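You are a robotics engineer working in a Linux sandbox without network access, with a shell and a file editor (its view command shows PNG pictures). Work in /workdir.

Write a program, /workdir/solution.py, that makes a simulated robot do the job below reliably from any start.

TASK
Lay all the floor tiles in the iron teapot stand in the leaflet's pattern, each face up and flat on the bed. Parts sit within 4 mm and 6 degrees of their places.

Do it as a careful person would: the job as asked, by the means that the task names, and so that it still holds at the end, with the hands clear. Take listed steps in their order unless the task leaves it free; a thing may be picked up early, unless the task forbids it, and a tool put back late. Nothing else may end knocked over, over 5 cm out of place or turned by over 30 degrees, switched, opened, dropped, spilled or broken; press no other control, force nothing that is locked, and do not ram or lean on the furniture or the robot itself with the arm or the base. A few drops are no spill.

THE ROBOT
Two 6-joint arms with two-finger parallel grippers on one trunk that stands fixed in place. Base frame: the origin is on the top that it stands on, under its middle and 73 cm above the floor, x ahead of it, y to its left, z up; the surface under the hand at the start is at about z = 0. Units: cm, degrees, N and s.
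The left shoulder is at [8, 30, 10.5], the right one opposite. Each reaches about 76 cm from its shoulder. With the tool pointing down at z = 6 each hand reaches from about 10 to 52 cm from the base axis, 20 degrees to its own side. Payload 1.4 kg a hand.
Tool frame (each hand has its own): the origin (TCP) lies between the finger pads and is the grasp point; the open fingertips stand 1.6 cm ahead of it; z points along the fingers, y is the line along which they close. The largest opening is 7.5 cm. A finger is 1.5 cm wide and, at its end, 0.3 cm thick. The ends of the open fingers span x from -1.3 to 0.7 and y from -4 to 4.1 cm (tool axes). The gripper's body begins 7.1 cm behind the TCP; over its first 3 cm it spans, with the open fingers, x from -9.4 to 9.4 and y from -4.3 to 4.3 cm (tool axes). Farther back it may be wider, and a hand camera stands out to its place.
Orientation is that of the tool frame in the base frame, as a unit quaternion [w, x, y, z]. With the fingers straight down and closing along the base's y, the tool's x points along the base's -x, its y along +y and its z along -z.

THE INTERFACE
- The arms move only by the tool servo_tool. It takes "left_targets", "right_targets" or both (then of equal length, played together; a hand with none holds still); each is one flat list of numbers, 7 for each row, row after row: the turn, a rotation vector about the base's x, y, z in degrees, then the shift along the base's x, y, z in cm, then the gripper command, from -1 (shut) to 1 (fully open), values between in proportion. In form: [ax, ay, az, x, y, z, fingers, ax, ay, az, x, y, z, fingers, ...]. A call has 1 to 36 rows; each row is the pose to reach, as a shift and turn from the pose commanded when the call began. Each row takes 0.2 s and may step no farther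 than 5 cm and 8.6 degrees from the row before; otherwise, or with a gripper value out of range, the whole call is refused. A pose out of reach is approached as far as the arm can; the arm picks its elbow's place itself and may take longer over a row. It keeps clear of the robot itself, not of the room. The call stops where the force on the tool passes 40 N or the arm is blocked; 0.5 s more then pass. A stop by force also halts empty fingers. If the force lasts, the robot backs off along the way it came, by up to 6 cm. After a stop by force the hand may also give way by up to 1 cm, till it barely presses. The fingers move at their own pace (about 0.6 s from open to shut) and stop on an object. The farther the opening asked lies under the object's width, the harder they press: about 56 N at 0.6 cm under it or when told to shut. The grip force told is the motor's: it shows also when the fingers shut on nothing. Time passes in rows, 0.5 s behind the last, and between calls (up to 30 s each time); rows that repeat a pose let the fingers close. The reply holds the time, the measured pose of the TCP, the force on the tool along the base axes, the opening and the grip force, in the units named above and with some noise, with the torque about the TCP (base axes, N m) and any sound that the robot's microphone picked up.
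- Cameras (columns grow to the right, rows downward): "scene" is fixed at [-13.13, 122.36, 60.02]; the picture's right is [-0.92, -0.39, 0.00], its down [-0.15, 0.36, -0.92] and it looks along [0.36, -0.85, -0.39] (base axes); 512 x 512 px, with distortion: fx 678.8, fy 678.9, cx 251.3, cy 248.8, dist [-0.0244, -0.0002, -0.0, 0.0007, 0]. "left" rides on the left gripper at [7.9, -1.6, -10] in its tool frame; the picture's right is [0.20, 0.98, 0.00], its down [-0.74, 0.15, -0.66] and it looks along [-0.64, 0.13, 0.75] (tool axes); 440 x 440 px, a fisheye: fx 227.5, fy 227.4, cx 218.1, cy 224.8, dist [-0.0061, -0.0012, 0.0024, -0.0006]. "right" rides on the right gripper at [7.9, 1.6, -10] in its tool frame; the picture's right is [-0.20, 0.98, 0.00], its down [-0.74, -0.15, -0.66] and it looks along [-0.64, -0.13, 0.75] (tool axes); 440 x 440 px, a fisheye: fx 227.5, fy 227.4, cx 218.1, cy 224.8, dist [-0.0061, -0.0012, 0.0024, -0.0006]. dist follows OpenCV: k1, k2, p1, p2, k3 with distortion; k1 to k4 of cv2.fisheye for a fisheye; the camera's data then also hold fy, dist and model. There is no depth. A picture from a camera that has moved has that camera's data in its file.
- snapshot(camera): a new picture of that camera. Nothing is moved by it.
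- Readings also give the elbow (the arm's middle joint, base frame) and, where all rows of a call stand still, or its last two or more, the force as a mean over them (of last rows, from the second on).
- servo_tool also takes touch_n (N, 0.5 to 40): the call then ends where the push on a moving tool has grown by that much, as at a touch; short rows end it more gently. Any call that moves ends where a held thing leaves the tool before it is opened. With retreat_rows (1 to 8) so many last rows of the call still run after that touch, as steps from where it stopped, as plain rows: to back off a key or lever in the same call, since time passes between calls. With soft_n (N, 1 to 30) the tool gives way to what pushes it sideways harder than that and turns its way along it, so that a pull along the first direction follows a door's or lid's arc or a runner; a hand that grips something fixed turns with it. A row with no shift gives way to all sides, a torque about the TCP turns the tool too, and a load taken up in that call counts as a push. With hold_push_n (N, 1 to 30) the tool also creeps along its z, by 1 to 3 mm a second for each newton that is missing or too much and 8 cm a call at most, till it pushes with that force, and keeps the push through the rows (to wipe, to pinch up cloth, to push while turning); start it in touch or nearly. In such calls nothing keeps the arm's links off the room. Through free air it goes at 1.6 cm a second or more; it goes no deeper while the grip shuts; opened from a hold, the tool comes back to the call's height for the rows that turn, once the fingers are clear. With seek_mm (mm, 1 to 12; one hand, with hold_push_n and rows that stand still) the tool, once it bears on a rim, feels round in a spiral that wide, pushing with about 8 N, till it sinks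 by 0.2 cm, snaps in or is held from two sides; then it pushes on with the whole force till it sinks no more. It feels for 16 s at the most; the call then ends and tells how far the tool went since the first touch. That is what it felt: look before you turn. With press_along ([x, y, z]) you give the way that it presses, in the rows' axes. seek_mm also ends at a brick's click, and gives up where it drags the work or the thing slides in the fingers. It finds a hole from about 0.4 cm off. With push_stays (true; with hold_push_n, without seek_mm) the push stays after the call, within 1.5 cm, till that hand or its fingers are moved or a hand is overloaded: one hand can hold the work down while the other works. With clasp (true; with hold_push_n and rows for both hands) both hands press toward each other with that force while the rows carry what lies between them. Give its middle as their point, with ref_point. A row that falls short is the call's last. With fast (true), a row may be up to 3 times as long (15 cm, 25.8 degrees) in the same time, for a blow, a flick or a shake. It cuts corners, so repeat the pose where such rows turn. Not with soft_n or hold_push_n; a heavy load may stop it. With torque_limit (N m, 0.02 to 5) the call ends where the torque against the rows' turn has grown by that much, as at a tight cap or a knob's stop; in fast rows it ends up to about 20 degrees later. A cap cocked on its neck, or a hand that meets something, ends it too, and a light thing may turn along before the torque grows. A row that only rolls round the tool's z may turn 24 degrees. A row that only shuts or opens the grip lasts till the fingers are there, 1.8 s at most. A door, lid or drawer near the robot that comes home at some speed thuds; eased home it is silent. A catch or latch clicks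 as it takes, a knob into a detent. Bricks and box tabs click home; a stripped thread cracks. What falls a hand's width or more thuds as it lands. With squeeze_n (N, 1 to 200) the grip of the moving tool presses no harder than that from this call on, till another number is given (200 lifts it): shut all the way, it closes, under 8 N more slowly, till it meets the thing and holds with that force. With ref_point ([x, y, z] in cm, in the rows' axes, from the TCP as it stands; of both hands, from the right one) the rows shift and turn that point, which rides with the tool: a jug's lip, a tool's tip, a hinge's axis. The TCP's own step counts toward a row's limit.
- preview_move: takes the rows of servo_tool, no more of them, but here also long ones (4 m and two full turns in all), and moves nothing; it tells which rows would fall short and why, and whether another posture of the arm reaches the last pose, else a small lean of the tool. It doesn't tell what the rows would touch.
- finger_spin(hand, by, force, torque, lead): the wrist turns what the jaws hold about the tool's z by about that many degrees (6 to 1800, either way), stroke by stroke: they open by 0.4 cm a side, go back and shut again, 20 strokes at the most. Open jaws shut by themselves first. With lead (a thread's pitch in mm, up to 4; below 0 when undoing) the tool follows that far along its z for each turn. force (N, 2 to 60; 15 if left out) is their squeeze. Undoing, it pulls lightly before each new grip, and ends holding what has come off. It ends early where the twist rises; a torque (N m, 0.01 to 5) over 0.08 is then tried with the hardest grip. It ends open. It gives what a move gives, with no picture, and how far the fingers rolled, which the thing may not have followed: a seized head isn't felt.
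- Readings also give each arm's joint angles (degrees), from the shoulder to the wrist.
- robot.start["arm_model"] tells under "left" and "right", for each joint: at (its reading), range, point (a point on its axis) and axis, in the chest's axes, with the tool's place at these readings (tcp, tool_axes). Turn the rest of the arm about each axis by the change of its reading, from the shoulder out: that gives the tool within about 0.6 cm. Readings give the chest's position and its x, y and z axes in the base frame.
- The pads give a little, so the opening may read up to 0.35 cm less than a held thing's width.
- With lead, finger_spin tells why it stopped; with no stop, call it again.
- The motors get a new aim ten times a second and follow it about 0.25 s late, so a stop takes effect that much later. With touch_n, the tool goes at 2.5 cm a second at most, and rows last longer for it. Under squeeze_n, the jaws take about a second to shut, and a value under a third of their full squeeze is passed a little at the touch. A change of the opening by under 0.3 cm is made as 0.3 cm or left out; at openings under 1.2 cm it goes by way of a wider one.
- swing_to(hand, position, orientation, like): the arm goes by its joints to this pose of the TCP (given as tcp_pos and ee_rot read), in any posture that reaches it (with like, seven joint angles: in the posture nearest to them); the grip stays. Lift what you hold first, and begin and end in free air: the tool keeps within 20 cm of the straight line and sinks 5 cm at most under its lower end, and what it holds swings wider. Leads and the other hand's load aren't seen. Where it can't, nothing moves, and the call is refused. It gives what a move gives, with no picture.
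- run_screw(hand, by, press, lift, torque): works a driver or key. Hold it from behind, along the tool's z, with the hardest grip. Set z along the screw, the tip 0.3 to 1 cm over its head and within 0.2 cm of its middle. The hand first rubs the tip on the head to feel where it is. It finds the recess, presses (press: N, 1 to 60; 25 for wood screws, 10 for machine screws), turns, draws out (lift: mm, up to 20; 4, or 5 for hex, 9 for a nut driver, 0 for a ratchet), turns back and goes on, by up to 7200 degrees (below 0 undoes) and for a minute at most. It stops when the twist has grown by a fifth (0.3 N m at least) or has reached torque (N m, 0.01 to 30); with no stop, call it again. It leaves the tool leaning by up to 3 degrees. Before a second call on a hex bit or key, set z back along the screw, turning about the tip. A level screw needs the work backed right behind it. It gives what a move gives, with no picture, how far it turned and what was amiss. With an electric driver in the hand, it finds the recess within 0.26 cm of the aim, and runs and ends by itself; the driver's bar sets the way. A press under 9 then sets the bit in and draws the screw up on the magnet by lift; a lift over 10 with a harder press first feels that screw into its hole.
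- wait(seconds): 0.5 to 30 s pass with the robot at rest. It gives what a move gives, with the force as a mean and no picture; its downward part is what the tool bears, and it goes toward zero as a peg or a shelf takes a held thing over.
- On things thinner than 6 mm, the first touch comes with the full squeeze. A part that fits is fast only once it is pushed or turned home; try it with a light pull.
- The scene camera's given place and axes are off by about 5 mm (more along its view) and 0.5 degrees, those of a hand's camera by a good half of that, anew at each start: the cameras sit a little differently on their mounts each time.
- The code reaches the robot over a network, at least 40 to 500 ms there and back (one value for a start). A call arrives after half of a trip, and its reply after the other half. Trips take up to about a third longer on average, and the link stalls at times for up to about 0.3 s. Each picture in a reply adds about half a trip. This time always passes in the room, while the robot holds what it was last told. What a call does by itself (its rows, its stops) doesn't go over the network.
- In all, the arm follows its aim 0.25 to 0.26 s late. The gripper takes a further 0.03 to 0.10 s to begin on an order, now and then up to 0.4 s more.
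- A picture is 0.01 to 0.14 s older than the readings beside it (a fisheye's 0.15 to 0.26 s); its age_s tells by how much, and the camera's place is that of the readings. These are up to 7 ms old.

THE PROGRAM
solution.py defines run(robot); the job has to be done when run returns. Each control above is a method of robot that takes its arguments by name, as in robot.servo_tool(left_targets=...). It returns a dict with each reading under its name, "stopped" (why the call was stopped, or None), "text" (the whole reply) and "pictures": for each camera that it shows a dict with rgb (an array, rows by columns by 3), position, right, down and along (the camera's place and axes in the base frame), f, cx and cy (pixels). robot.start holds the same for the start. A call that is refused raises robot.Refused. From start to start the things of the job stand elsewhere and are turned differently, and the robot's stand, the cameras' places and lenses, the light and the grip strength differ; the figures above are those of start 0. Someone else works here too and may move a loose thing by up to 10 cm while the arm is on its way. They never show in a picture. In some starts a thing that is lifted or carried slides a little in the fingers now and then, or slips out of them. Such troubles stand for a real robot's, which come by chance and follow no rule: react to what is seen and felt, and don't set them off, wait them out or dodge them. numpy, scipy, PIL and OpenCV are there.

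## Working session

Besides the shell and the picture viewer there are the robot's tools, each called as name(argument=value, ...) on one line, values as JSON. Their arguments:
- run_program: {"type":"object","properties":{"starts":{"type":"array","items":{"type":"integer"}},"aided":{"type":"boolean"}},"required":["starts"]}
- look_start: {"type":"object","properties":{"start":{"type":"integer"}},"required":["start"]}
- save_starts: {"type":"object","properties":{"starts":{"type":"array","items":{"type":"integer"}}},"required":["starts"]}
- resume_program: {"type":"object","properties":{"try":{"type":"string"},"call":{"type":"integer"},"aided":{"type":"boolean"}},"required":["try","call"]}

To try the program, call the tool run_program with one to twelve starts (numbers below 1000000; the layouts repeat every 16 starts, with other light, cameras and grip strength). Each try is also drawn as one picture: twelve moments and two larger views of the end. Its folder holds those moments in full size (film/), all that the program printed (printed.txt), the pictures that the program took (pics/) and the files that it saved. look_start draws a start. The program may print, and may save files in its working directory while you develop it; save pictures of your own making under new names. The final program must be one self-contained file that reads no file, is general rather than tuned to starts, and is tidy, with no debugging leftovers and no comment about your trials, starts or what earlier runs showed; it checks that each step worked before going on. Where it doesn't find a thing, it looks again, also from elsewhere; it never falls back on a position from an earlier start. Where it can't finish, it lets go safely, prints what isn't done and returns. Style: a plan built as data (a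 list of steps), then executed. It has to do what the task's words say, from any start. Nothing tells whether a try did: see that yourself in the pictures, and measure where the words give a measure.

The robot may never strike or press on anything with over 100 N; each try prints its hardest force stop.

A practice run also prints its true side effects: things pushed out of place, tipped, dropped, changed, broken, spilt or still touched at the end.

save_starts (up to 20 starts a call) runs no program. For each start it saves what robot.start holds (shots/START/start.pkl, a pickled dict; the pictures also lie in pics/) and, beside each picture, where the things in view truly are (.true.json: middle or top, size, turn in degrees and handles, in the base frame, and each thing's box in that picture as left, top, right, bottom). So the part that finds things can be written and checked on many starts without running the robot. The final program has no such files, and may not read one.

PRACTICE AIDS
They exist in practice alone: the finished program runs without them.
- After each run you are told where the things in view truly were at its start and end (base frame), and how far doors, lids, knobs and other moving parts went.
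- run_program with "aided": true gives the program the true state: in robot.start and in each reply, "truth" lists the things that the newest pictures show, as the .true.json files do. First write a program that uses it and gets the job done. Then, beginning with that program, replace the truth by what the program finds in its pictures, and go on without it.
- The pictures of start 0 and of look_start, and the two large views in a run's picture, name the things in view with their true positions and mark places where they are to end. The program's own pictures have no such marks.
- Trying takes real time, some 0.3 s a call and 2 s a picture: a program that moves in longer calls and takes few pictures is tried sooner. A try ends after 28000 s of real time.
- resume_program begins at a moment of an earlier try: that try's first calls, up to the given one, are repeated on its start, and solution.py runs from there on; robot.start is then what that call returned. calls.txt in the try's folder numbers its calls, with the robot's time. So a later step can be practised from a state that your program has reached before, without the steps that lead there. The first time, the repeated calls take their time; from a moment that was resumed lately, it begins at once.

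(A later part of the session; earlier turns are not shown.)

```bash
cd /workdir && cat src/10_geometry.py src/20_things.py src/30_arm.py
```

```text
"""Lays the fifteen floor tiles in the iron teapot stand, in the leaflet's pattern and order.

The hands first look over the table. Every picture is matched with models of the tiles and the
stand, and one Kalman filter keeps both their places and the errors of the arms. Tiles out of
reach are fetched. Each tile is then pinched by its upper edge, measured in the fingers, lowered
into its place and checked there. After any trouble the hands are freed, whatever has been moved
or has fallen is found and picked up again, and the step is repeated.

Lengths are in cm, angles in radians, poses are 4 x 4 matrices.
"""
from collections import Counter
from dataclasses import dataclass, field, replace
from functools import cache
from itertools import islice, product
from operator import itemgetter

import cv2
import numpy as np
from numpy.linalg import inv, norm, solve
from scipy import ndimage
from scipy.optimize import minimize
from scipy.spatial import ConvexHull
from scipy.spatial.transform import Rotation

# ------------------------------------------------------------------------------------ geometry

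DEG = np.pi / 180
X, Y, Z = np.eye(3)
ORIGIN = np.eye(4)


def pose(rotation, position):
    result = ORIGIN.copy()
    result[:3, :3], result[:3, 3] = rotation, position
    return result


def shift(vector):
    return pose(ORIGIN[:3, :3], vector)


def turn(vector):
    return pose(cv2.Rodrigues(np.array(vector, float))[0], 0)


def twist(six):
    """The pose made of a shift and a rotation vector."""
    return shift(six[:3]) @ turn(six[3:])


def untwist(frame):
    return np.concatenate([frame[:3, 3], Rotation.from_matrix(frame[:3, :3]).as_rotvec()])


def between(start, end, pace, swing):
    """Poses that lead from one pose to another, in even steps of at most this shift and turn."""
    step = untwist(inv(start) @ end)
    count = int(max(norm(step[:3]) / pace, norm(step[3:]) / swing)) + 1
    return [start @ twist(step * (n + 1) / count) for n in range(count)]


def level(x, y, yaw, z=0.0):
    return shift([x, y, z]) @ turn(yaw * Z)


def flatten(frame):
    """x, y and yaw of a pose that is about level."""
    yaw = np.arctan2(frame[1, 0] - frame[0, 1], frame[0, 0] + frame[1, 1])
    return np.array([frame[0, 3], frame[1, 3], yaw])


def tilt_of(frame):
    return np.arccos(np.clip(frame[2, 2], -1, 1))


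def apply(frame, points):
    return points @ frame[:3, :3].T + frame[:3, 3]


def unit(vectors):
    return vectors / (norm(vectors, axis=-1, keepdims=True) + 1e-12)


def wrap(angle, period=2 * np.pi):
    return (angle + period / 2) % period - period / 2


def bearing(vector):
    return np.arctan2(vector[1], vector[0])


def apart(a, b):
    """The distance between two poses as seen from above."""
    return norm(a[:2, 3] - b[:2, 3])


def is_near(a, b, distance, degrees):
    return apart(a, b) < distance and abs(flatten(inv(a) @ b)[2]) < degrees * DEG


def slope(function, size, step=1e-4):
    """The Jacobian of a function at zero."""
    base = function(np.zeros(size))
    return np.array([function(step * e) - base for e in np.eye(size)]).T / step


def rectangle(length, width):
    return np.array([[-1, -1], [1, -1], [1, 1], [-1, 1]]) * [length / 2, width / 2]


def triangle(base):
    return np.array([[-2, -1], [2, -1], [0, 1]]) * base / 4


def raised(outline, *heights):
    return np.vstack([np.c_[outline, np.full(len(outline), z)] for z in heights])


def placed(outline, frame):
    """An outline as seen from above when it lies at the frame."""
    return apply(frame, raised(outline, 0))[:, :2]


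def sides(outline):
    """The ends and the outward normal of each side of an outline."""
    for a, b in zip(outline, np.roll(outline, -1, 0)):
        yield a, b, np.cross(unit(np.r_[b - a, 0]), Z)


def faces(corners):
    """The planes that bound the convex solid with these corners."""
    return np.unique(ConvexHull(corners).equations.round(5), axis=0)


def outside(planes, points):
    """How far, at least, each point lies outside a convex solid."""
    return (points @ planes[:, :-1].T + planes[:, -1]).max(-1)


def gap(first, second):
    """How far, at least, two convex outlines are apart; below zero where they overlap."""
    def beyond(a, b):
        normals = unit(np.roll(a, -1, 0) - a) @ [[0, -1], [1, 0]]
        return ((b @ normals.T).min(0) - (a * normals).sum(1)).max()
    return max(beyond(first, second), beyond(second, first))


def hides(planes, eye, points, margin):
    """Which of the points a convex solid, grown by the margin, hides from the eye."""
    rate = (points - eye) @ planes[:, :3].T + 1e-9
    when = (margin - planes[:, :3] @ eye - planes[:, 3]) / rate
    enters = np.where(rate < 0, when, 0).max(1, initial=0)
    return enters < np.where(rate > 0, when, 1).min(1, initial=0.997)


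# ------------------------------------------------------------------------------------ the things

THICK, BEVEL, BED, RIM = 1.2, 0.04, 1.42, 2.1
FLOORS = (0, THICK, BED, RIM, BED + THICK)  # the heights that things may rest at
STAND_OUTSIDE, STAND_INSIDE = rectangle(27.65, 13.25), rectangle(26.1, 11.7)
HANDLES, WITHIN_BORDERS = rectangle(32.9, 7.0), rectangle(21.7, 7.3)
TABLE, GREEN, WARM, LIGHT, DARK, BLUE, OTHER, BEIGE = range(8)  # what a pixel's colour looks like
BACK_TONE = (0.12, 0.22, 0.02)


class Edges:
    """Points along a thing's edges, with the normals of the two faces that meet there."""

    def __init__(self, lines):
        rows = [(a + at * unit(b - a), unit(b - a), first, second, weight, number)
                for number, (a, b, first, second, weight) in enumerate(lines)
                for at in np.linspace(0.25, norm(b - a) - 0.25, int(6 + 1.5 * norm(b - a)))]
        self.points, self.along, self.first, self.second, self.weight, self.line = map(
            np.array, zip(*rows))
        self.column = np.unique(self.points[:, :2].round(3), axis=0, return_inverse=True)[1].ravel()


def wall_edges(outline, low, high, low_weight):
    for a, b, normal in sides(outline):
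        yield np.r_[a, high], np.r_[b, high], Z, normal, 1.0
        yield np.r_[a, low], np.r_[b, low], normal, normal, low_weight


@dataclass(eq=False)
class Kind:
    """A kind of thing. Its tone is its brightness, warmth and greenness beside the table."""
    name: str
    outline: np.ndarray
    period: float
    colour: int
    tone: tuple
    height: float = THICK
    edges: Edges = None
    roof: tuple = (1, 1, 1)  # the share of its height at one end, in the middle and at the other end
    proper: "Kind" = None  # what an overturned tile is when it lies face up

    def __post_init__(self):
        outline, height = self.outline, self.height
        self.proper, self.radius = self.proper or self, norm(outline, axis=1).max()
        corners = self.roofed(raised(np.vstack([outline, outline * [0, 1]]), 0, height))
        self.corners, self.solid = corners[ConvexHull(corners).vertices], faces(corners)
        edges = self.edges = self.edges or Edges(wall_edges(outline, 0.05, height - 0.03, 0.5))
        edges.points, ahead = self.roofed(edges.points), self.roofed(edges.points + 0.01 * edges.along)
        edges.along = unit(ahead - edges.points)
        self.inset = edges.points - 0.25 * edges.second if height == THICK else None
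        self.border = edges.points[edges.weight == 1]
        self.ring = np.vstack([np.linspace([*a, 0], [*b, 0], int(norm(b - a)) + 3) + 1.5 * normal
                               for a, b, normal in sides(outline)])
        grid = np.mgrid[-1:1:12j, -1:1:12j].reshape(2, -1).T * outline.max(0)
        self.top = self.roofed(raised(grid[outside(faces(outline), grid) < -0.25], height))

    def roofed(self, points):
        share = np.interp(points[:, 0] / self.outline[:, 0].max(), [-1, 0, 1], self.roof)
        return np.c_[points[:, :2], share * points[:, 2]]

    def overturned(self):
        """The kinds that a tile makes when it lies on its face or stands on a side."""
        yield replace(self, name=f"{self.name} on its face", colour=BEIGE, tone=BACK_TONE, edges=None,
                      outline=self.outline - BEVEL * np.sign(self.outline))
        length, width = np.ptp(self.outline, axis=0)
        ways = [(length, width, (1, 1, 1))]
        if len(self.outline) == 3:
            ways = [(length, width, (0, 1, 0)), (length / 2 ** 0.5, width / 2 ** 0.5, (2, 1, 0))]
        for foot, height, roof in ways:
            yield replace(self, name=f"{self.name} on its edge", outline=rectangle(foot, THICK),
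                          period=2 * np.pi, height=height, edges=None, roof=roof)

    def lies_flat(self, frame, floor):
        return abs(apply(frame, raised(self.outline, 0))[:, 2] - floor).max() < 0.35

    def turned_like(self, frame, other):
        """Of the poses that look the same as the frame, the one nearest to the other."""
        yaw = flatten(inv(frame) @ other)[2]
        return frame @ level(0, 0, yaw - wrap(yaw, self.period))


STAND = Kind("stand", STAND_OUTSIDE, np.pi, GREEN, (-0.08, -0.02, 0.12), RIM,
             Edges([*wall_edges(STAND_OUTSIDE, 0.95, 2.06, 0.2),
                    *wall_edges(STAND_INSIDE[::-1], BED, 2.06, 0.2)]))
LONG = Kind("long border", rectangle(21.5, 2.1), np.pi, WARM, (-0.43, 0.49, -0.09))
SHORT = Kind("short border", rectangle(11.5, 2.1), np.pi, WARM, (0.17, 0.6, 0.12))
SMALL = Kind("small triangle", triangle(4.9), 2 * np.pi, LIGHT, (0.39, 0.16, 0.02))
LARGE = Kind("large triangle", triangle(6.9), 2 * np.pi, DARK, (-0.68, 0.0, -0.04))
RED_FLOWER = Kind("red flower", rectangle(4.98, 4.98), np.pi / 2, WARM, (-0.12, 0.78, -0.06))
BLUE_FLOWER = Kind("blue flower", rectangle(4.98, 4.98), np.pi / 2, BLUE, (0.05, -0.25, 0.0))
BORDERS = (LONG, SHORT)
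TILES = (*BORDERS, SMALL, RED_FLOWER, LARGE, BLUE_FLOWER)
RIM_PARTS = [np.array([a, b, d, c])
             for (a, b, _), (c, d, _) in zip(sides(STAND_OUTSIDE), sides(STAND_INSIDE))]
RIM_SOLIDS = [faces(raised(part, 0.95, 2.0)) for part in RIM_PARTS]
# The stand as seen from above: outlines with their heights.
RELIEF = [(STAND_OUTSIDE, BED), *((part, RIM) for part in RIM_PARTS),
          *((rectangle(2.7, 7.0) + [x, 0], RIM) for x in (-15.1, 15.1))]
STAND_SOLIDS = [faces(raised(outline, 0, top)) for outline, top in RELIEF]

# The leaflet leans back from its front edge, which is its x axis. The wall is behind its foot.
LEAFLET = np.array([[x, y, z] for x in (-21, 21) for y, z in [(0, 0), (15.3, 26.5), (19.3, 0)]])
LEAFLET_PICTURES = np.array(list(product((-13.2, 0, 13.3), (0.16, 0.44, 0.73))))

# Where the robot stands on the table, and the ends of the pole between its arms.
FEET = [rectangle(10, 10), *(rectangle(7, 20) + [6, y] for y in (30, -30))]
POLE = np.array([(-1.2, 0, 10.5), (-15.9, 0, 54.5)])
POLE_SOLID = faces(np.vstack([end + raised(rectangle(4, 4), 0) for end in POLE]))

# Tiles are set this far outward of their places, to leave room for those that follow.
LEEWAY = {LONG: (0, 0.04), SHORT: (0.04, 0), SMALL: (0.11, 0.09), RED_FLOWER: (0.11, 0),
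          LARGE: (0.07, 0.1), BLUE_FLOWER: (0, 0)}


@dataclass(eq=False)
class Slot:
    """A tile's place in the stand."""
    kind: Kind
    x: float
    y: float
    degrees: float

    def __post_init__(self):
        self.pose = level(self.x, self.y, self.degrees * DEG, BED)
        self.aim = shift([*np.sign([self.x, self.y]) * LEEWAY[self.kind], 0]) @ self.pose
        self.mouth = RIM if self.kind in BORDERS else BED + THICK  # the top of its surround

    def __str__(self):
        return f"{self.kind.name} at ({self.x}, {self.y})"


# The pattern as the leaflet shows it, in the order of its steps and in the stand's frame.
PATTERN = [
    Slot(LONG, 0, 4.7, 0), Slot(LONG, 0, -4.7, 0),
    Slot(SHORT, 11.9, 0, 90), Slot(SHORT, -11.9, 0, 90),
    Slot(SMALL, 9.885, 2.685, -45), Slot(SMALL, 9.885, -2.685, -135),
    Slot(SMALL, -9.885, 2.685, 45), Slot(SMALL, -9.885, -2.685, 135),
    Slot(RED_FLOWER, 7.2, 0, 45), Slot(RED_FLOWER, -7.2, 0, 45),
    Slot(LARGE, 3.6, 1.82, 180), Slot(LARGE, 3.6, -1.82, 0),
    Slot(LARGE, -3.6, 1.82, 180), Slot(LARGE, -3.6, -1.82, 0),
    Slot(BLUE_FLOWER, 0, 0, 45),
]
NEEDED = Counter(slot.kind for slot in PATTERN)

# ------------------------------------------------------------------------------------ the arms

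# The hand's frame lies between the fingertips. With the fingers down its z is up and its x points
# away from the camera; the fingers close along its y.
TCP_TO_HAND = shift([0.12, 0, 1.23]) @ turn(np.pi * Y)
WRIST_TO_HAND = shift([4.4, 0, 16.6]) @ TCP_TO_HAND
SHOULDER_OUT, UPPER_ARM, FOREARM, FOREARM_BEND, WRIST = 2.0, 26.4, 25.224, 13.76 * DEG, 7.41
JOINT_LOW = np.array([-145, -85, 24, -86, 5, -115]) * DEG
JOINT_HIGH = np.array([170, 115, 170, 86, 175, 115]) * DEG
SHOULDER, SIDEWAYS = np.eye(6)[1], np.eye(6)[[0, 3, 5]]  # the joints that make the last small moves
OPEN, SQUEEZE = 7.5, 15  # cm and N
# Cuts through a finger: height, least and greatest x, inner and outer y beyond half the opening.
FINGER = [(0.0, -0.59, 0.59, -0.05, 0.19), (2.7, -0.65, 2.91, 0.04, 0.64),
          (6.77, -0.63, 6.41, 0.18, 2.35), (8.5, -0.73, 6.6, 0.18, 2.35)]


class Trouble(Exception):
    """A step did not go as planned."""


class NoWay(Trouble):
    """A move was not begun, for want of reach or room."""


def finger_cuts(opening, side):
    return np.array([[[x, side * (y + opening / 2), z] for x, y in product((x0, x1), (y0, y1))]
                     for z, x0, x1, y0, y1 in FINGER])


def within_range(q):
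    return np.all((JOINT_LOW <= q) & (q <= JOINT_HIGH))


def loads(q):
    """The pull of the arm's own weight on each joint, roughly."""
    upper, fore, tool = np.sin(np.cumsum(q[1:4]) - [0, FOREARM_BEND, 0])
    return np.array([0, upper + 0.8 * fore + 0.2 * tool, fore + 0.3 * tool, tool, np.cos(q[4]), q[5]])


def stiction(q):
    """How far each joint's friction lets it trail its aim."""
    return ([0.35, 0.2, 0.2, 0.55, 0.55, 0.75] + abs(loads(q)) * [0, 0.85, 0.63, 0.9, 0, 0]) * DEG


def rocking(q, joints=1):
    """Postures to either side of q, nearer and nearer to it."""
    sizes = np.linspace(1.45, 0.6, 13) * (-1) ** np.arange(13)
    return q + sizes[:, None] * stiction(q) * [1, 1, -1, 1, 1, 1] * joints


class Arm:
    """One arm as its motors know it: kinematics, readings and the pose last commanded."""

    def __init__(self, robot, name, side):
        self.robot, self.name, self.side = robot, name, side
        self.base = np.array([6.0, 30.0 * side, 10.49])
        self.read(robot.start)
        self.aim, self.adrift = self.hand(self.joints), False
        self.grip, self.parked = OPEN, self.posture(-60 * DEG, 17, 12)
        picture = robot.start["pictures"][name]
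        axes = Rotation.from_matrix(np.array([picture[axis] for axis in ("right", "down", "along")]).T)
        self.mount = inv(self.aim) @ pose(axes.as_matrix(), picture["position"])

    def links(self, q):
        """The frames of the shoulder, the elbow, the two wrist joints and the hand."""
        shoulder = (shift(self.base) @ turn(-self.side * q[0] * Z) @ shift(SHOULDER_OUT * X)
                    @ turn(q[1] * Y))
        elbow = shoulder @ shift(UPPER_ARM * Z) @ turn((q[2] - FOREARM_BEND) * Y)
        pitch = elbow @ shift(FOREARM * Z) @ turn((q[3] + FOREARM_BEND) * Y)
        wrist = pitch @ shift(WRIST * Z)
        hand = (wrist @ turn(self.side * (np.pi / 2 - q[4]) * X) @ turn(-self.side * q[5] * Z)
                @ WRIST_TO_HAND)
        return np.array([shoulder, elbow, pitch, wrist, hand])

    def hand(self, q):
        return self.links(q)[-1]

    def solve(self, hand):
        """The joint angles for a pose of the hand; NaN where it is out of reach."""
        wrist = hand @ inv(WRIST_TO_HAND)
        x, y, z = wrist[:3, 3] - self.base
        heading = np.arctan2(y, x)
        local = turn(-heading * Z) @ wrist
        pitch = np.arctan2(local[0, 2], local[2, 2]) % (2 * np.pi)
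        out, up = np.hypot(x, y) - SHOULDER_OUT - WRIST * np.sin(pitch), z - WRIST * np.cos(pitch)
        cosine = (out ** 2 + up ** 2 - UPPER_ARM ** 2 - FOREARM ** 2) / (2 * UPPER_ARM * FOREARM)
        if abs(cosine) > 1:
            return np.full(6, np.nan)
        bend = np.arccos(cosine)
        lift = np.arctan2(out, up) - np.arctan2(FOREARM * np.sin(bend), UPPER_ARM + FOREARM * cosine)
        return np.array([-self.side * heading, lift, bend + FOREARM_BEND,
                         pitch - lift - bend - FOREARM_BEND,
                         np.pi / 2 + self.side * np.arcsin(np.clip(local[1, 2], -1, 1)),
                         -self.side * np.arctan2(local[1, 0], local[1, 1])])

    def posture(self, heading, out, up, tilt=0.0, roll=0.0):
        """Joint angles by the first joint's angle, the wrist's reach and the fingertips' height."""
        hand = level(*self.base[:2], -self.side * heading) @ shift([out, 0, up + 17.83])
        q = self.solve(hand @ turn((np.pi - tilt) * Y) @ WRIST_TO_HAND)
        return np.r_[q[:5], roll]

    def own_room(self, q):
        """How much nearer the camera and the wrist may come to the upper arm."""
        shoulder, _, _, wrist, hand = self.links(q)
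        camera = (inv(shoulder) @ hand @ self.mount)[:2, 3]
        return min(norm(camera) - 7.3, apart(wrist, shift(self.base)) + 0.4 * max(hand[2, 3], 6) - 20.4)

    def read(self, reply):
        """Takes the joint angles from a reply, refined by its finer reading of the position."""
        q = np.delete(reply[f"{self.name}_joint angles"], 2) * DEG

        def tcp(change):
            return (self.hand(q + change) @ inv(TCP_TO_HAND))[:3, 3]
        rates = slope(tcp, 6)
        miss = reply[f"{self.name}_tcp_pos"] - tcp(0)
        self.joints = q + rates.T @ solve(rates @ rates.T + 400 * np.eye(3), miss)
        self.opening = reply[f"{self.name}_gripper_width"]

    @property
    def overbent(self):
        return self.joints[2] < FOREARM_BEND

    @property
    def is_parked(self):
        return abs(self.joints - self.parked).max() < 3 * DEG

    def commanded(self):
        q = self.solve(self.aim)
        return self.joints if np.isnan(q).any() else q

    def drive(self):
        """Which way each joint is being driven, from -1 to 1."""
        return np.clip((self.commanded() - self.joints) / stiction(self.joints), -1, 1) ** 3

    def targets(self, hands):
        """Poses of the hand as rows for servo_tool."""
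        start, turned, rows = self.aim @ inv(TCP_TO_HAND), np.zeros(3), []
        for hand in hands:
            tcp = hand @ inv(TCP_TO_HAND)
            least = untwist(tcp @ inv(start))[3:] / DEG
            turned = least - 360 * unit(least) * (norm(least - turned) > 180)
            rows += [*turned, *(tcp - start)[:3, 3], 2 * self.grip / OPEN - 1]
        return {f"{self.name}_targets": [float(value) for value in rows]}

    def balks_at(self, way, *onward):
        """Whether the robot, as it stands, would keep the arm from a way in order to spare itself."""
        hands = map(self.hand, [*way[::len(way) // 24 + 1], way[-1], *onward])
        try:
            return "would meet" in self.robot.preview_move(**self.targets(hands))["text"]
        except self.robot.Refused:
            return False

    def play(self, hands, **options):
        """Takes the hand through these poses."""
        hands = [hand for ends in zip([self.aim, *hands], hands)
                 for hand in between(*ends, 4.7, 8.5 * DEG)]
        for part in (hands[first:first + 36] for first in range(0, len(hands), 36)):
            try:
                reply = self.robot.servo_tool(**self.targets(part), **options)
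            except self.robot.Refused as refusal:
                raise Trouble(f"the {self.name} arm refused to move: {refusal}") from refusal
            was_overbent = self.overbent
            self.read(reply)
            self.aim = part[-1]
            if reply["stopped"] or "out of reach" in reply["text"] or self.overbent > was_overbent:
                self.aim, self.adrift = self.hand(self.joints), not reply["stopped"] or self.overbent
                raise Trouble(f"the {self.name} arm stopped: {reply['stopped'] or 'it fell short'}")

    def find_way(self, q):
        """Leaves it to the robot to find a way into the posture q."""
        tcp = self.hand(q) @ inv(TCP_TO_HAND)
        self.read(self.robot.swing_to(
            hand=self.name, position=tcp[:3, 3].tolist(), like=np.insert(q / DEG, 2, 0).tolist(),
            orientation=np.roll(Rotation.from_matrix(tcp[:3, :3]).as_quat(), 1).tolist()))
        self.aim = self.hand(self.joints)

    def rock(self, q, joints=1):
        """Rocks joints about q, so that they don't stick short of it."""
        self.play([self.hand(end) for end in [q, *np.repeat(rocking(q, joints), 2, axis=0), q]])

    def set_fingers(self, opening):
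        self.grip = float(np.clip(opening, 0, OPEN))
        self.play([self.aim] * 2, squeeze_n=SQUEEZE)
```

run_program(starts=[236,230,226,233,232,225,228,237,229,227,231,234])

```text
start 236: the program ran to its end; ended at 2431 s after 1019 calls; force stops 0; side effects: none; picture: runs/040_start236/film.png
truly, at the start (base frame, cm): iron teapot stand middle [33.4, -6.0, 1.1], turned -91.0 degrees; long border tile middle [44.3, -4.6, 0.6], turned -92.0 degrees; long border tile middle [21.5, -12.9, 0.6], turned -87.0 degrees; short border tile middle [31.9, 18.8, 0.6], turned -1.0 degrees; short border tile middle [40.5, -31.2, 0.6], turned -114.0 degrees; small triangle tile middle [14.9, 3.3, 0.6], turned 104.0 degrees; small triangle tile middle [23.0, 37.5, 0.6], turned 3.0 degrees; small triangle tile middle [16.0, -16.8, 0.6], turned -100.0 degrees; small triangle tile middle [8.4, -0.6, 0.6], turned 46.0 degrees; large triangle tile middle [51.5, 26.5, 0.6], turned 137.0 degrees; large triangle tile middle [0.0, 20.6, 0.6], turned 116.0 degrees; large triangle tile middle [36.1, -47.3, 0.6], turned -168.0 degrees; large triangle tile middle [32.2, -36.0, 0.6], turned 92.0 degrees; flower tile middle [51.7, 13.5, 0.6], turned 146.0 degrees; flower tile middle [20.9, -30.8, 0.6], turned 111.0 degrees; flower tile middle [36.3, 35.1, 0.6], turned 49.0 degrees
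truly, at the end (base frame, cm): iron teapot stand middle [33.4, -6.0, 1.1], turned -91.0 degrees; long border tile middle [38.2, -6.2, 2.0], turned -91.0 degrees; long border tile middle [28.6, -5.9, 2.0], turned -91.0 degrees; short border tile middle [33.5, 6.0, 2.0], turned -1.0 degrees; short border tile middle [33.3, -18.0, 2.0], turned 179.0 degrees; small triangle tile middle [36.0, -16.1, 2.0], turned -136.0 degrees; small triangle tile middle [30.7, 3.9, 2.0], turned 44.0 degrees; small triangle tile middle [36.4, 3.9, 2.0], turned -46.0 degrees; small triangle tile middle [30.5, -16.0, 2.0], turned 134.0 degrees; large triangle tile middle [35.5, -2.3, 2.0], turned 89.0 degrees; large triangle tile middle [35.4, -9.7, 2.0], turned 90.0 degrees; large triangle tile middle [31.5, -9.6, 2.0], turned -92.0 degrees; large triangle tile middle [31.5, -2.3, 2.0], turned -91.0 degrees; flower tile middle [33.3, -13.3, 2.0], turned -136.0 degrees; flower tile middle [33.5, 1.4, 2.0], turned -46.0 degrees; flower tile middle [33.5, -6.0, 2.0], turned -136.0 degrees
real 3037 cpu 418

start 230: the program ran to its end; ended at 2331 s after 977 calls; force stops 0; side effects: none; picture: runs/040_start230/film.png
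truly, at the start (base frame, cm): iron teapot stand middle [32.5, -15.0, 1.1], turned -90.0 degrees; long border tile middle [45.2, -11.5, 0.6], turned -83.0 degrees; long border tile middle [21.1, -16.4, 0.6], turned -101.0 degrees; short border tile middle [28.0, 12.1, 0.6], turned 36.0 degrees; short border tile middle [56.0, -48.7, 0.6], turned 152.0 degrees; small triangle tile middle [16.5, 8.4, 0.6], turned 85.0 degrees; small triangle tile middle [40.0, 4.9, 0.6], turned 160.0 degrees; small triangle tile middle [42.2, -42.2, 0.6], turned 91.0 degrees; small triangle tile middle [17.2, -37.9, 0.6], turned -88.0 degrees; large triangle tile middle [47.2, 13.3, 0.6], turned -114.0 degrees; large triangle tile middle [6.6, 15.9, 0.6], turned 152.0 degrees; large triangle tile middle [52.0, -40.1, 0.6], turned 4.0 degrees; large triangle tile middle [35.4, -42.8, 0.6], turned -93.0 degrees; flower tile middle [9.5, -4.9, 0.6], turned -90.0 degrees; flower tile middle [44.2, -28.1, 0.6], turned -152.0 degrees; flower tile middle [39.1, 29.2, 0.6], turned -139.0 degrees
truly, at the end (base frame, cm): iron teapot stand middle [32.5, -15.0, 1.1], turned -90.0 degrees; long border tile middle [37.3, -15.0, 2.0], turned -90.0 degrees; long border tile middle [27.7, -15.0, 2.0], turned -90.0 degrees; short border tile middle [32.5, -27.0, 2.0], turned 0.0 degrees; short border tile middle [32.5, -3.0, 2.0], turned 0.0 degrees; small triangle tile middle [29.7, -5.0, 2.0], turned 45.0 degrees; small triangle tile middle [29.8, -25.0, 2.0], turned 135.0 degrees; small triangle tile middle [35.3, -5.0, 2.0], turned -45.0 degrees; small triangle tile middle [35.2, -25.1, 2.0], turned -135.0 degrees; large triangle tile middle [30.5, -18.8, 2.0], turned -90.0 degrees; large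 triangle tile middle [34.5, -18.6, 2.0], turned 91.0 degrees; large triangle tile middle [34.4, -11.4, 2.0], turned 90.0 degrees; large triangle tile middle [30.6, -11.4, 2.0], turned -90.0 degrees; flower tile middle [32.4, -22.4, 2.0], turned 134.0 degrees; flower tile middle [32.5, -7.8, 2.0], turned -45.0 degrees; flower tile middle [32.5, -15.0, 2.0], turned -44.0 degrees
real 2868 cpu 311

start 226: the program ran to its end; ended at 3597 s after 1441 calls; force stops 0; side effects: none; picture: runs/040_start226/film.png
truly, at the start (base frame, cm): iron teapot stand middle [42.0, 17.2, 1.1], turned -134.0 degrees; long border tile middle [55.2, 15.5, 0.6], turned -135.0 degrees; long border tile middle [32.0, 22.4, 0.6], turned 44.0 degrees; short border tile middle [44.2, 40.3, 0.6], turned -42.0 degrees; short border tile middle [28.7, -21.6, 0.6], turned -156.0 degrees; small triangle tile middle [59.3, 37.5, 0.6], turned 122.0 degrees; small triangle tile middle [79.0, 23.8, 0.6], turned 122.0 degrees; small triangle tile middle [18.0, -21.3, 0.6], turned 29.0 degrees; small triangle tile middle [17.2, 1.6, 0.6], turned -150.0 degrees; large triangle tile middle [49.4, 60.0, 0.6], turned 17.0 degrees; large triangle tile middle [34.0, 47.0, 0.6], turned 15.0 degrees; large triangle tile middle [18.3, 25.6, 0.6], turned 147.0 degrees; flower tile middle [77.4, 42.2, 0.6], turned 115.0 degrees; flower tile middle [22.6, -5.1, 0.6], turned -62.0 degrees; flower tile middle [70.2, 35.7, 0.6], turned 119.0 degrees; tile leaflet middle [63.9, -0.7, 13.3], turned -131.0 degrees
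truly, at the end (base frame, cm): iron teapot stand middle [42.0, 17.2, 1.1], turned -134.0 degrees; long border tile middle [45.4, 13.9, 2.0], turned 46.0 degrees; long border tile middle [38.5, 20.5, 2.0], turned 46.0 degrees; short border tile middle [50.3, 25.9, 2.0], turned -44.0 degrees; short border tile middle [33.7, 8.5, 2.0], turned -44.0 degrees; small triangle tile middle [51.0, 22.5, 2.0], turned -89.0 degrees; small triangle tile middle [33.1, 11.9, 2.0], turned 93.0 degrees; small triangle tile middle [37.0, 8.2, 2.0], turned -179.0 degrees; small triangle tile middle [46.8, 26.3, 2.0], turned -1.0 degrees; large triangle tile middle [43.1, 21.3, 2.0], turned -134.0 degrees; large triangle tile middle [45.9, 18.7, 2.0], turned 46.0 degrees; large triangle tile middle [38.0, 16.0, 2.0], turned -134.0 degrees; large triangle tile middle [40.9, 13.2, 2.0], turned 46.0 degrees; flower tile middle [46.9, 22.5, 2.0], turned -179.0 degrees; flower tile middle [36.9, 12.0, 2.0], turned -179.0 degrees; flower tile middle [42.0, 17.2, 2.0], turned 1.0 degrees
267 fetch the far tiles: the left hand can't come down to a small triangle
368 lay the long border at (0, 4.7): it doesn't go in
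real 3844 cpu 442

start 233: the program ran to its end; ended at 2552 s after 1204 calls; force stops 0; side effects: none; picture: runs/040_start233/film.png
truly, at the start (base frame, cm): iron teapot stand middle [35.6, -23.7, 1.1], turned -80.0 degrees; long border tile middle [48.2, -38.0, 0.6], turned 90.0 degrees; long border tile middle [20.5, -25.4, 0.6], turned -86.0 degrees; short border tile middle [45.7, 15.7, 0.6], turned 161.0 degrees; short border tile middle [35.6, -51.8, 0.6], turned -89.0 degrees; small triangle tile middle [49.6, 4.4, 0.6], turned 91.0 degrees; small triangle tile middle [24.4, 0.7, 0.6], turned -13.0 degrees; small triangle tile middle [24.9, -67.0, 0.6], turned 142.0 degrees; large triangle tile middle [14.4, -4.2, 0.6], turned -127.0 degrees; large triangle tile middle [11.3, -14.7, 0.6], turned -150.0 degrees; large triangle tile middle [22.9, -52.6, 0.6], turned -166.0 degrees; large triangle tile middle [41.8, -57.3, 0.6], turned -90.0 degrees; flower tile middle [27.9, 14.4, 0.6], turned 20.0 degrees; flower tile middle [12.2, -41.7, 0.6], turned -157.0 degrees; flower tile middle [0.6, -17.1, 0.6], turned -33.0 degrees; tile leaflet middle [61.9, -20.9, 13.3], turned -92.0 degrees
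truly, at the end (base frame, cm): iron teapot stand middle [35.6, -23.7, 1.1], turned -80.0 degrees; long border tile middle [30.9, -24.5, 2.0], turned 100.0 degrees; long border tile middle [40.3, -22.8, 2.0], turned -80.0 degrees; short border tile middle [37.5, -35.5, 2.0], turned 10.0 degrees; short border tile middle [33.6, -11.8, 2.0], turned 10.0 degrees; small triangle tile middle [34.7, -34.0, 2.0], turned 145.0 degrees; small triangle tile middle [31.2, -14.3, 2.0], turned 55.0 degrees; small triangle tile middle [36.8, -13.2, 2.0], turned -35.0 degrees; small triangle tile middle [40.1, -33.1, 2.0], turned -125.0 degrees; large triangle tile middle [37.0, -19.7, 2.0], turned 99.0 degrees; large triangle tile middle [33.0, -20.5, 2.0], turned -81.0 degrees; large triangle tile middle [34.3, -27.8, 2.0], turned -81.0 degrees; large triangle tile middle [38.1, -27.0, 2.0], turned 100.0 degrees; flower tile middle [34.3, -16.5, 2.0], turned -35.0 degrees; flower tile middle [36.8, -30.9, 2.0], turned -125.0 degrees; flower tile middle [35.7, -23.6, 2.0], turned -125.0 degrees
217 lay the short border at (-11.9, 0): the right arm stopped: stopped in row 6 (right hand): the held thing left 
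437 lay the small triangle at (-9.885, -2.685): the left hand can't come down to a small triangle
real 3004 cpu 389

start 232: the program ran to its end; ended at 1888 s after 909 calls; force stops 0; side effects: none; picture: runs/040_start232/film.png
truly, at the start (base frame, cm): iron teapot stand middle [32.5, -35.0, 1.1], turned -90.0 degrees; long border tile middle [44.2, -38.4, 0.6], turned -86.0 degrees; long border tile middle [6.6, -44.7, 0.6], turned 4.0 degrees; short border tile middle [34.3, -12.8, 0.6], turned -34.0 degrees; short border tile middle [36.6, -73.7, 0.6], turned 149.0 degrees; small triangle tile middle [20.7, -15.2, 0.6], turned -113.0 degrees; small triangle tile middle [35.8, 0.6, 0.6], turned 51.0 degrees; small triangle tile middle [43.4, -56.3, 0.6], turned -153.0 degrees; small triangle tile middle [19.9, -51.4, 0.6], turned -172.0 degrees; large triangle tile middle [51.5, -2.3, 0.6], turned -98.0 degrees; large triangle tile middle [26.7, -2.1, 0.6], turned 156.0 degrees; large triangle tile middle [23.3, -63.0, 0.6], turned 49.0 degrees; large triangle tile middle [8.8, -68.9, 0.6], turned -138.0 degrees; flower tile middle [18.8, -28.0, 0.6], turned -64.0 degrees; flower tile middle [18.3, -37.3, 0.6], turned -146.0 degrees; flower tile middle [22.8, 9.8, 0.6], turned -90.0 degrees
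truly, at the end (base frame, cm): iron teapot stand middle [32.5, -35.0, 1.1], turned -90.0 degrees; long border tile middle [27.7, -35.0, 2.0], turned -90.0 degrees; long border tile middle [37.3, -35.0, 2.0], turned 90.0 degrees; short border tile middle [32.5, -47.0, 2.0], turned 0.0 degrees; short border tile middle [32.5, -23.0, 2.0], turned -180.0 degrees; small triangle tile middle [29.9, -44.9, 2.0], turned 133.0 degrees; small triangle tile middle [35.3, -45.1, 2.0], turned -135.0 degrees; small triangle tile middle [35.3, -25.0, 2.0], turned -45.0 degrees; small triangle tile middle [29.8, -25.0, 2.0], turned 45.0 degrees; large triangle tile middle [34.5, -38.6, 2.0], turned 90.0 degrees; large triangle tile middle [30.6, -31.3, 2.0], turned -90.0 degrees; large triangle tile middle [34.4, -31.4, 2.0], turned 90.0 degrees; large triangle tile middle [30.6, -38.5, 2.0], turned -90.0 degrees; flower tile middle [32.5, -42.0, 2.0], turned -135.0 degrees; flower tile middle [32.4, -27.7, 2.0], turned 135.0 degrees; flower tile middle [32.5, -34.9, 2.0], turned -136.0 degrees
105 fetch the far tiles: the left arm stopped: it fell short
197 lay the long border at (0, -4.7): the right arm stopped: stopped in row 6 (right hand): the held thing left th
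real 2615 cpu 313

start 225: the simulator could not run this start; take another

start 228: the program ran to its end; ended at 2532 s after 1068 calls; force stops 0; side effects: none; picture: runs/040_start228/film.png
truly, at the start (base frame, cm): iron teapot stand middle [39.9, -21.1, 1.1], turned -45.0 degrees; long border tile middle [49.0, -15.6, 0.6], turned 139.0 degrees; long border tile middle [35.7, -49.0, 0.6], turned -29.0 degrees; short border tile middle [24.2, 10.5, 0.6], turned -170.0 degrees; short border tile middle [57.6, -41.3, 0.6], turned 100.0 degrees; small triangle tile middle [20.3, -27.3, 0.6], turned -173.0 degrees; small triangle tile middle [21.8, -0.5, 0.6], turned -156.0 degrees; small triangle tile middle [46.4, -46.8, 0.6], turned -70.0 degrees; small triangle tile middle [32.5, -31.0, 0.6], turned 88.0 degrees; large triangle tile middle [13.2, -22.9, 0.6], turned -153.0 degrees; large triangle tile middle [7.1, -10.4, 0.6], turned 20.0 degrees; large triangle tile middle [73.7, -32.4, 0.6], turned -28.0 degrees; large triangle tile middle [51.8, -51.9, 0.6], turned 12.0 degrees; flower tile middle [36.0, 8.8, 0.6], turned 115.0 degrees; flower tile middle [38.0, -37.5, 0.6], turned -14.0 degrees; flower tile middle [9.0, 3.2, 0.6], turned 147.0 degrees
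truly, at the end (base frame, cm): iron teapot stand middle [39.9, -21.1, 1.1], turned -45.0 degrees; long border tile middle [43.3, -17.7, 2.0], turned 135.0 degrees; long border tile middle [36.5, -24.5, 2.0], turned -45.0 degrees; short border tile middle [48.4, -29.6, 2.0], turned -135.0 degrees; short border tile middle [31.4, -12.6, 2.0], turned 45.0 degrees; small triangle tile middle [48.9, -26.3, 2.0], turned -90.0 degrees; small triangle tile middle [44.9, -30.0, 2.0], turned 179.0 degrees; small triangle tile middle [34.9, -12.2, 2.0], turned 1.0 degrees; small triangle tile middle [30.9, -16.1, 2.0], turned 91.0 degrees; large triangle tile middle [43.8, -22.3, 2.0], turned 135.0 degrees; large triangle tile middle [35.9, -19.9, 2.0], turned -45.0 degrees; large triangle tile middle [41.1, -25.2, 2.0], turned -45.0 degrees; large triangle tile middle [38.6, -17.0, 2.0], turned 135.0 degrees; flower tile middle [45.0, -26.2, 2.0], turned 180.0 degrees; flower tile middle [34.7, -15.9, 2.0], turned -90.0 degrees; flower tile middle [39.8, -21.1, 2.0], turned 90.0 degrees
233 lay the long border at (0, -4.7): a long border isn't to be seen where it lay
733 lay the large triangle at (3.6, 1.82): the right arm stopped: stopped in row 6 (right hand): the held thing le
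real 3075 cpu 350

start 237: the program ran to its end; ended at 2359 s after 933 calls; force stops 0; side effects: none; picture: runs/040_start237/film.png
truly, at the start (base frame, cm): iron teapot stand middle [40.3, -15.6, 1.1], turned -47.0 degrees; long border tile middle [55.5, -8.9, 0.6], turned -45.0 degrees; long border tile middle [31.0, -35.6, 0.6], turned 128.0 degrees; short border tile middle [24.4, 5.3, 0.6], turned 89.0 degrees; short border tile middle [35.9, -26.4, 0.6], turned -48.0 degrees; small triangle tile middle [20.8, 17.4, 0.6], turned 71.0 degrees; small triangle tile middle [37.4, 7.3, 0.6], turned 97.0 degrees; small triangle tile middle [60.1, -32.6, 0.6], turned -159.0 degrees; small triangle tile middle [63.4, -22.8, 0.6], turned 63.0 degrees; large triangle tile middle [6.6, -15.7, 0.6], turned -103.0 degrees; large triangle tile middle [10.8, 3.2, 0.6], turned 137.0 degrees; large triangle tile middle [41.0, -49.6, 0.6], turned 60.0 degrees; large triangle tile middle [57.3, -46.3, 0.6], turned -42.0 degrees; flower tile middle [20.5, -4.5, 0.6], turned -43.0 degrees; flower tile middle [66.6, -38.7, 0.6], turned -43.0 degrees; flower tile middle [24.0, -18.0, 0.6], turned 21.0 degrees
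truly, at the end (base frame, cm): iron teapot stand middle [40.3, -15.6, 1.1], turned -47.0 degrees; long border tile middle [43.9, -12.3, 2.0], turned 133.0 degrees; long border tile middle [36.8, -18.9, 2.0], turned 133.0 degrees; short border tile middle [48.5, -24.4, 2.0], turned 43.0 degrees; short border tile middle [32.0, -6.9, 2.0], turned 43.0 degrees; small triangle tile middle [49.3, -21.0, 2.0], turned -92.0 degrees; small triangle tile middle [35.5, -6.3, 2.0], turned -2.0 degrees; small triangle tile middle [45.0, -24.6, 2.0], turned 177.0 degrees; small triangle tile middle [31.5, -10.3, 2.0], turned 89.0 degrees; large triangle tile middle [36.5, -14.2, 2.0], turned -47.0 degrees; large triangle tile middle [39.0, -11.6, 2.0], turned 134.0 degrees; large triangle tile middle [44.1, -17.0, 2.0], turned 134.0 degrees; large triangle tile middle [41.5, -19.5, 2.0], turned -47.0 degrees; flower tile middle [45.2, -20.9, 2.0], turned 178.0 degrees; flower tile middle [35.3, -10.4, 2.0], turned 178.0 degrees; flower tile middle [40.2, -15.6, 2.0], turned -2.0 degrees
58 fetch the far tiles: a long border isn't to be seen where it lay
236 lay the long border at (0, 4.7): it doesn't go in
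real 2993 cpu 276

start 229: the program ran to its end; ended at 1750 s after 835 calls; force stops 0; side effects: none; picture: runs/040_start229/film.png
truly, at the start (base frame, cm): iron teapot stand middle [28.9, -34.5, 1.1], turned -88.0 degrees; long border tile middle [42.6, -39.0, 0.6], turned -70.0 degrees; long border tile middle [18.2, -25.3, 0.6], turned -92.0 degrees; short border tile middle [10.9, -4.2, 0.6], turned 69.0 degrees; short border tile middle [45.5, -72.2, 0.6], turned 91.0 degrees; small triangle tile middle [9.2, -15.5, 0.6], turned -132.0 degrees; small triangle tile middle [23.0, -1.6, 0.6], turned 97.0 degrees; small triangle tile middle [23.1, -57.6, 0.6], turned 104.0 degrees; small triangle tile middle [55.5, -65.3, 0.6], turned 104.0 degrees; large triangle tile middle [35.9, -10.9, 0.6], turned 129.0 degrees; large triangle tile middle [43.8, 0.1, 0.6], turned 7.0 degrees; large triangle tile middle [44.7, -54.3, 0.6], turned 14.0 degrees; large triangle tile middle [22.1, -69.8, 0.6], turned -107.0 degrees; flower tile middle [50.1, -6.8, 0.6], turned 92.0 degrees; flower tile middle [10.2, -45.8, 0.6], turned -79.0 degrees; flower tile middle [30.5, 3.4, 0.6], turned -60.0 degrees
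truly, at the end (base frame, cm): iron teapot stand middle [28.9, -34.5, 1.1], turned -88.0 degrees; long border tile middle [24.1, -34.6, 2.0], turned 92.0 degrees; long border tile middle [33.7, -34.3, 2.0], turned -88.0 degrees; short border tile middle [28.4, -22.5, 2.0], turned 2.0 degrees; short border tile middle [29.4, -46.4, 2.0], turned -178.0 degrees; small triangle tile middle [26.6, -44.5, 2.0], turned 135.0 degrees; small triangle tile middle [25.7, -24.5, 2.0], turned 47.0 degrees; small triangle tile middle [32.1, -44.4, 2.0], turned -133.0 degrees; small triangle tile middle [31.3, -24.3, 2.0], turned -43.0 degrees; large triangle tile middle [26.8, -30.9, 2.0], turned -88.0 degrees; large triangle tile middle [31.0, -38.1, 2.0], turned 92.0 degrees; large triangle tile middle [27.2, -38.2, 2.0], turned -88.0 degrees; large triangle tile middle [30.6, -30.8, 2.0], turned 92.0 degrees; flower tile middle [29.1, -41.6, 2.0], turned 47.0 degrees; flower tile middle [28.4, -27.2, 2.0], turned -133.0 degrees; flower tile middle [28.9, -34.4, 2.0], turned -133.0 degrees
56 fetch the far tiles: the right hand can't come down to a short border
126 fetch the far tiles: no room for the fingers at a small triangle
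real 2508 cpu 304

start 227: the program ran to its end; ended at 2514 s after 1177 calls; force stops 0; side effects: none; picture: runs/040_start227/film.png
truly, at the start (base frame, cm): iron teapot stand middle [40.0, -14.8, 1.1], turned -39.0 degrees; long border tile middle [53.2, -10.4, 0.6], turned -45.0 degrees; long border tile middle [34.6, -39.3, 0.6], turned -163.0 degrees; short border tile middle [16.0, -18.0, 0.6], turned 153.0 degrees; short border tile middle [59.7, -42.5, 0.6], turned -153.0 degrees; small triangle tile middle [8.0, 5.4, 0.6], turned 70.0 degrees; small triangle tile middle [15.2, 2.6, 0.6], turned -27.0 degrees; small triangle tile middle [67.3, -35.1, 0.6], turned 128.0 degrees; large triangle tile middle [29.5, 6.5, 0.6], turned -132.0 degrees; large triangle tile middle [30.5, -26.0, 0.6], turned -88.0 degrees; large triangle tile middle [75.8, -22.0, 0.6], turned -39.0 degrees; large triangle tile middle [64.0, -28.0, 0.6], turned 12.0 degrees; flower tile middle [36.6, 17.2, 0.6], turned -44.0 degrees; flower tile middle [42.9, -49.6, 0.6], turned -128.0 degrees; flower tile middle [15.5, 15.7, 0.6], turned 22.0 degrees; tile leaflet middle [60.1, 0.8, 13.3], turned -45.0 degrees
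truly, at the end (base frame, cm): iron teapot stand middle [40.0, -14.8, 1.1], turned -39.0 degrees; long border tile middle [43.1, -11.2, 2.0], turned 141.0 degrees; long border tile middle [36.9, -18.5, 2.0], turned 141.0 degrees; short border tile middle [49.3, -22.5, 2.0], turned -129.0 degrees; short border tile middle [30.7, -7.3, 2.0], turned -129.0 degrees; small triangle tile middle [34.0, -6.3, 2.0], turned 6.0 degrees; small triangle tile middle [30.5, -10.7, 2.0], turned 96.0 degrees; small triangle tile middle [45.9, -23.3, 2.0], turned -175.0 degrees; small triangle tile middle [49.6, -19.0, 2.0], turned -84.0 degrees; large triangle tile middle [44.0, -15.6, 2.0], turned 140.0 degrees; large triangle tile middle [38.3, -11.0, 2.0], turned 141.0 degrees; large triangle tile middle [35.9, -14.0, 2.0], turned -39.0 degrees; large triangle tile middle [41.6, -18.6, 2.0], turned -39.0 degrees; flower tile middle [45.6, -19.4, 2.0], turned -174.0 degrees; flower tile middle [34.3, -10.3, 2.0], turned -174.0 degrees; flower tile middle [40.0, -14.9, 2.0], turned 6.0 degrees
72 fetch the far tiles: the right arm stopped: stopped in row 7 (right hand): the held thing left the tool; the c
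798 lay the red flower at (-7.2, 0): the left arm has no free way
real 3020 cpu 384

start 231: the program ran to its end; ended at 2311 s after 991 calls; force stops 0; side effects: none; picture: runs/040_start231/film.png
truly, at the start (base frame, cm): iron teapot stand middle [39.9, -22.7, 1.1], turned -45.0 degrees; long border tile middle [45.3, -13.7, 0.6], turned -41.0 degrees; long border tile middle [37.1, -35.7, 0.6], turned -53.0 degrees; short border tile middle [10.4, -9.8, 0.6], turned 53.0 degrees; short border tile middle [60.4, -43.1, 0.6], turned -80.0 degrees; small triangle tile middle [30.1, -0.4, 0.6], turned 14.0 degrees; small triangle tile middle [19.0, -14.3, 0.6], turned 106.0 degrees; small triangle tile middle [55.0, -56.2, 0.6], turned 56.0 degrees; small triangle tile middle [35.3, -50.9, 0.6], turned 94.0 degrees; large triangle tile middle [32.2, 12.5, 0.6], turned 150.0 degrees; large triangle tile middle [23.1, -35.3, 0.6], turned -76.0 degrees; large triangle tile middle [48.2, -49.4, 0.6], turned 0.0 degrees; large triangle tile middle [45.8, -63.1, 0.6], turned 39.0 degrees; flower tile middle [23.9, -8.7, 0.6], turned -152.0 degrees; flower tile middle [69.8, -35.5, 0.6], turned -157.0 degrees; flower tile middle [12.0, 3.0, 0.6], turned 154.0 degrees
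truly, at the end (base frame, cm): iron teapot stand middle [39.9, -22.7, 1.1], turned -45.0 degrees; long border tile middle [43.3, -19.3, 2.0], turned -45.0 degrees; long border tile middle [36.5, -26.0, 2.0], turned -45.0 degrees; short border tile middle [31.4, -14.2, 2.0], turned 45.0 degrees; short border tile middle [48.4, -31.2, 2.0], turned 45.0 degrees; small triangle tile middle [34.8, -13.5, 2.0], turned 0.0 degrees; small triangle tile middle [30.9, -17.6, 2.0], turned 90.0 degrees; small triangle tile middle [49.0, -27.8, 2.0], turned -90.0 degrees; small triangle tile middle [45.0, -31.5, 2.0], turned 179.0 degrees; large triangle tile middle [43.8, -23.8, 2.0], turned 135.0 degrees; large triangle tile middle [35.9, -21.4, 2.0], turned -45.0 degrees; large triangle tile middle [41.2, -26.6, 2.0], turned -45.0 degrees; large triangle tile middle [38.8, -18.7, 2.0], turned 135.0 degrees; flower tile middle [45.0, -27.8, 2.0], turned 90.0 degrees; flower tile middle [34.8, -17.5, 2.0], turned -180.0 degrees; flower tile middle [39.7, -22.7, 2.0], turned 0.0 degrees
510 lay the small triangle at (-9.885, 2.685): it doesn't go in
real 2857 cpu 322

start 234: the program ran to its end; ended at 2071 s after 829 calls; force stops 0; side effects: none; picture: runs/040_start234/film.png
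truly, at the start (base frame, cm): iron teapot stand middle [31.5, -37.5, 1.1], turned -89.0 degrees; long border tile middle [45.7, -28.5, 0.6], turned 94.0 degrees; long border tile middle [20.2, -39.1, 0.6], turned -87.0 degrees; short border tile middle [12.1, 0.4, 0.6], turned -36.0 degrees; short border tile middle [9.1, -48.2, 0.6], turned 108.0 degrees; small triangle tile middle [15.0, -35.8, 0.6], turned -76.0 degrees; small triangle tile middle [47.2, -11.9, 0.6], turned 63.0 degrees; small triangle tile middle [30.7, -67.9, 0.6], turned 29.0 degrees; small triangle tile middle [29.7, -59.6, 0.6], turned 9.0 degrees; large triangle tile middle [29.1, -11.0, 0.6], turned 65.0 degrees; large triangle tile middle [27.0, 12.4, 0.6], turned -164.0 degrees; large triangle tile middle [52.3, -59.7, 0.6], turned -117.0 degrees; large triangle tile middle [18.6, -64.4, 0.6], turned 60.0 degrees; flower tile middle [8.7, -15.6, 0.6], turned -142.0 degrees; flower tile middle [40.8, -61.8, 0.6], turned 149.0 degrees; flower tile middle [35.4, 6.0, 0.6], turned -72.0 degrees
truly, at the end (base frame, cm): iron teapot stand middle [31.5, -37.5, 1.1], turned -89.0 degrees; long border tile middle [36.3, -37.4, 2.0], turned -89.0 degrees; long border tile middle [26.7, -37.7, 2.0], turned -89.0 degrees; short border tile middle [31.7, -49.5, 2.0], turned 1.0 degrees; short border tile middle [31.2, -25.5, 2.0], turned -179.0 degrees; small triangle tile middle [28.8, -47.5, 2.0], turned 136.0 degrees; small triangle tile middle [34.5, -47.5, 2.0], turned -134.0 degrees; small triangle tile middle [34.1, -27.4, 2.0], turned -44.0 degrees; small triangle tile middle [28.5, -27.6, 2.0], turned 46.0 degrees; large triangle tile middle [29.4, -33.9, 2.0], turned -89.0 degrees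; large triangle tile middle [33.4, -41.0, 2.0], turned 91.0 degrees; large triangle tile middle [29.6, -41.3, 2.0], turned -89.0 degrees; large triangle tile middle [33.4, -33.8, 2.0], turned 91.0 degrees; flower tile middle [31.2, -30.3, 2.0], turned 136.0 degrees; flower tile middle [31.6, -44.8, 2.0], turned -43.0 degrees; flower tile middle [31.4, -37.5, 2.0], turned -44.0 degrees
162 lay the long border at (0, -4.7): it doesn't go in
real 2743 cpu 292
```

```bash
cd /workdir && ls runs/040_start236 runs/040_start236/film | head -50 && cat runs/040_start236/printed.txt && tail -3 runs/040_start236/calls.txt; df -h . | tail -1
```

```text
runs/040_start236:
calls.txt
film
film.png
log.00.part
log.01.part
log.02.part
log.03.part
looks.00.part
looks.01.part
pics
printed.txt
solution.py
trace.txt

runs/040_start236/film:
00_0s.png
01_57s.png
02_138s.png
03_223s.png
04_351s.png
05_546s.png
06_841s.png
07_1053s.png
08_1299s.png
09_1610s.png
10_1993s.png
11_2431s.png
real 3037 cpu 418
1017 2425.9 s snapshot
1018 2427.5 s preview_move
1019 2431.4 s servo_tool
/dev/vda        252G   15G   67G  18% /
```

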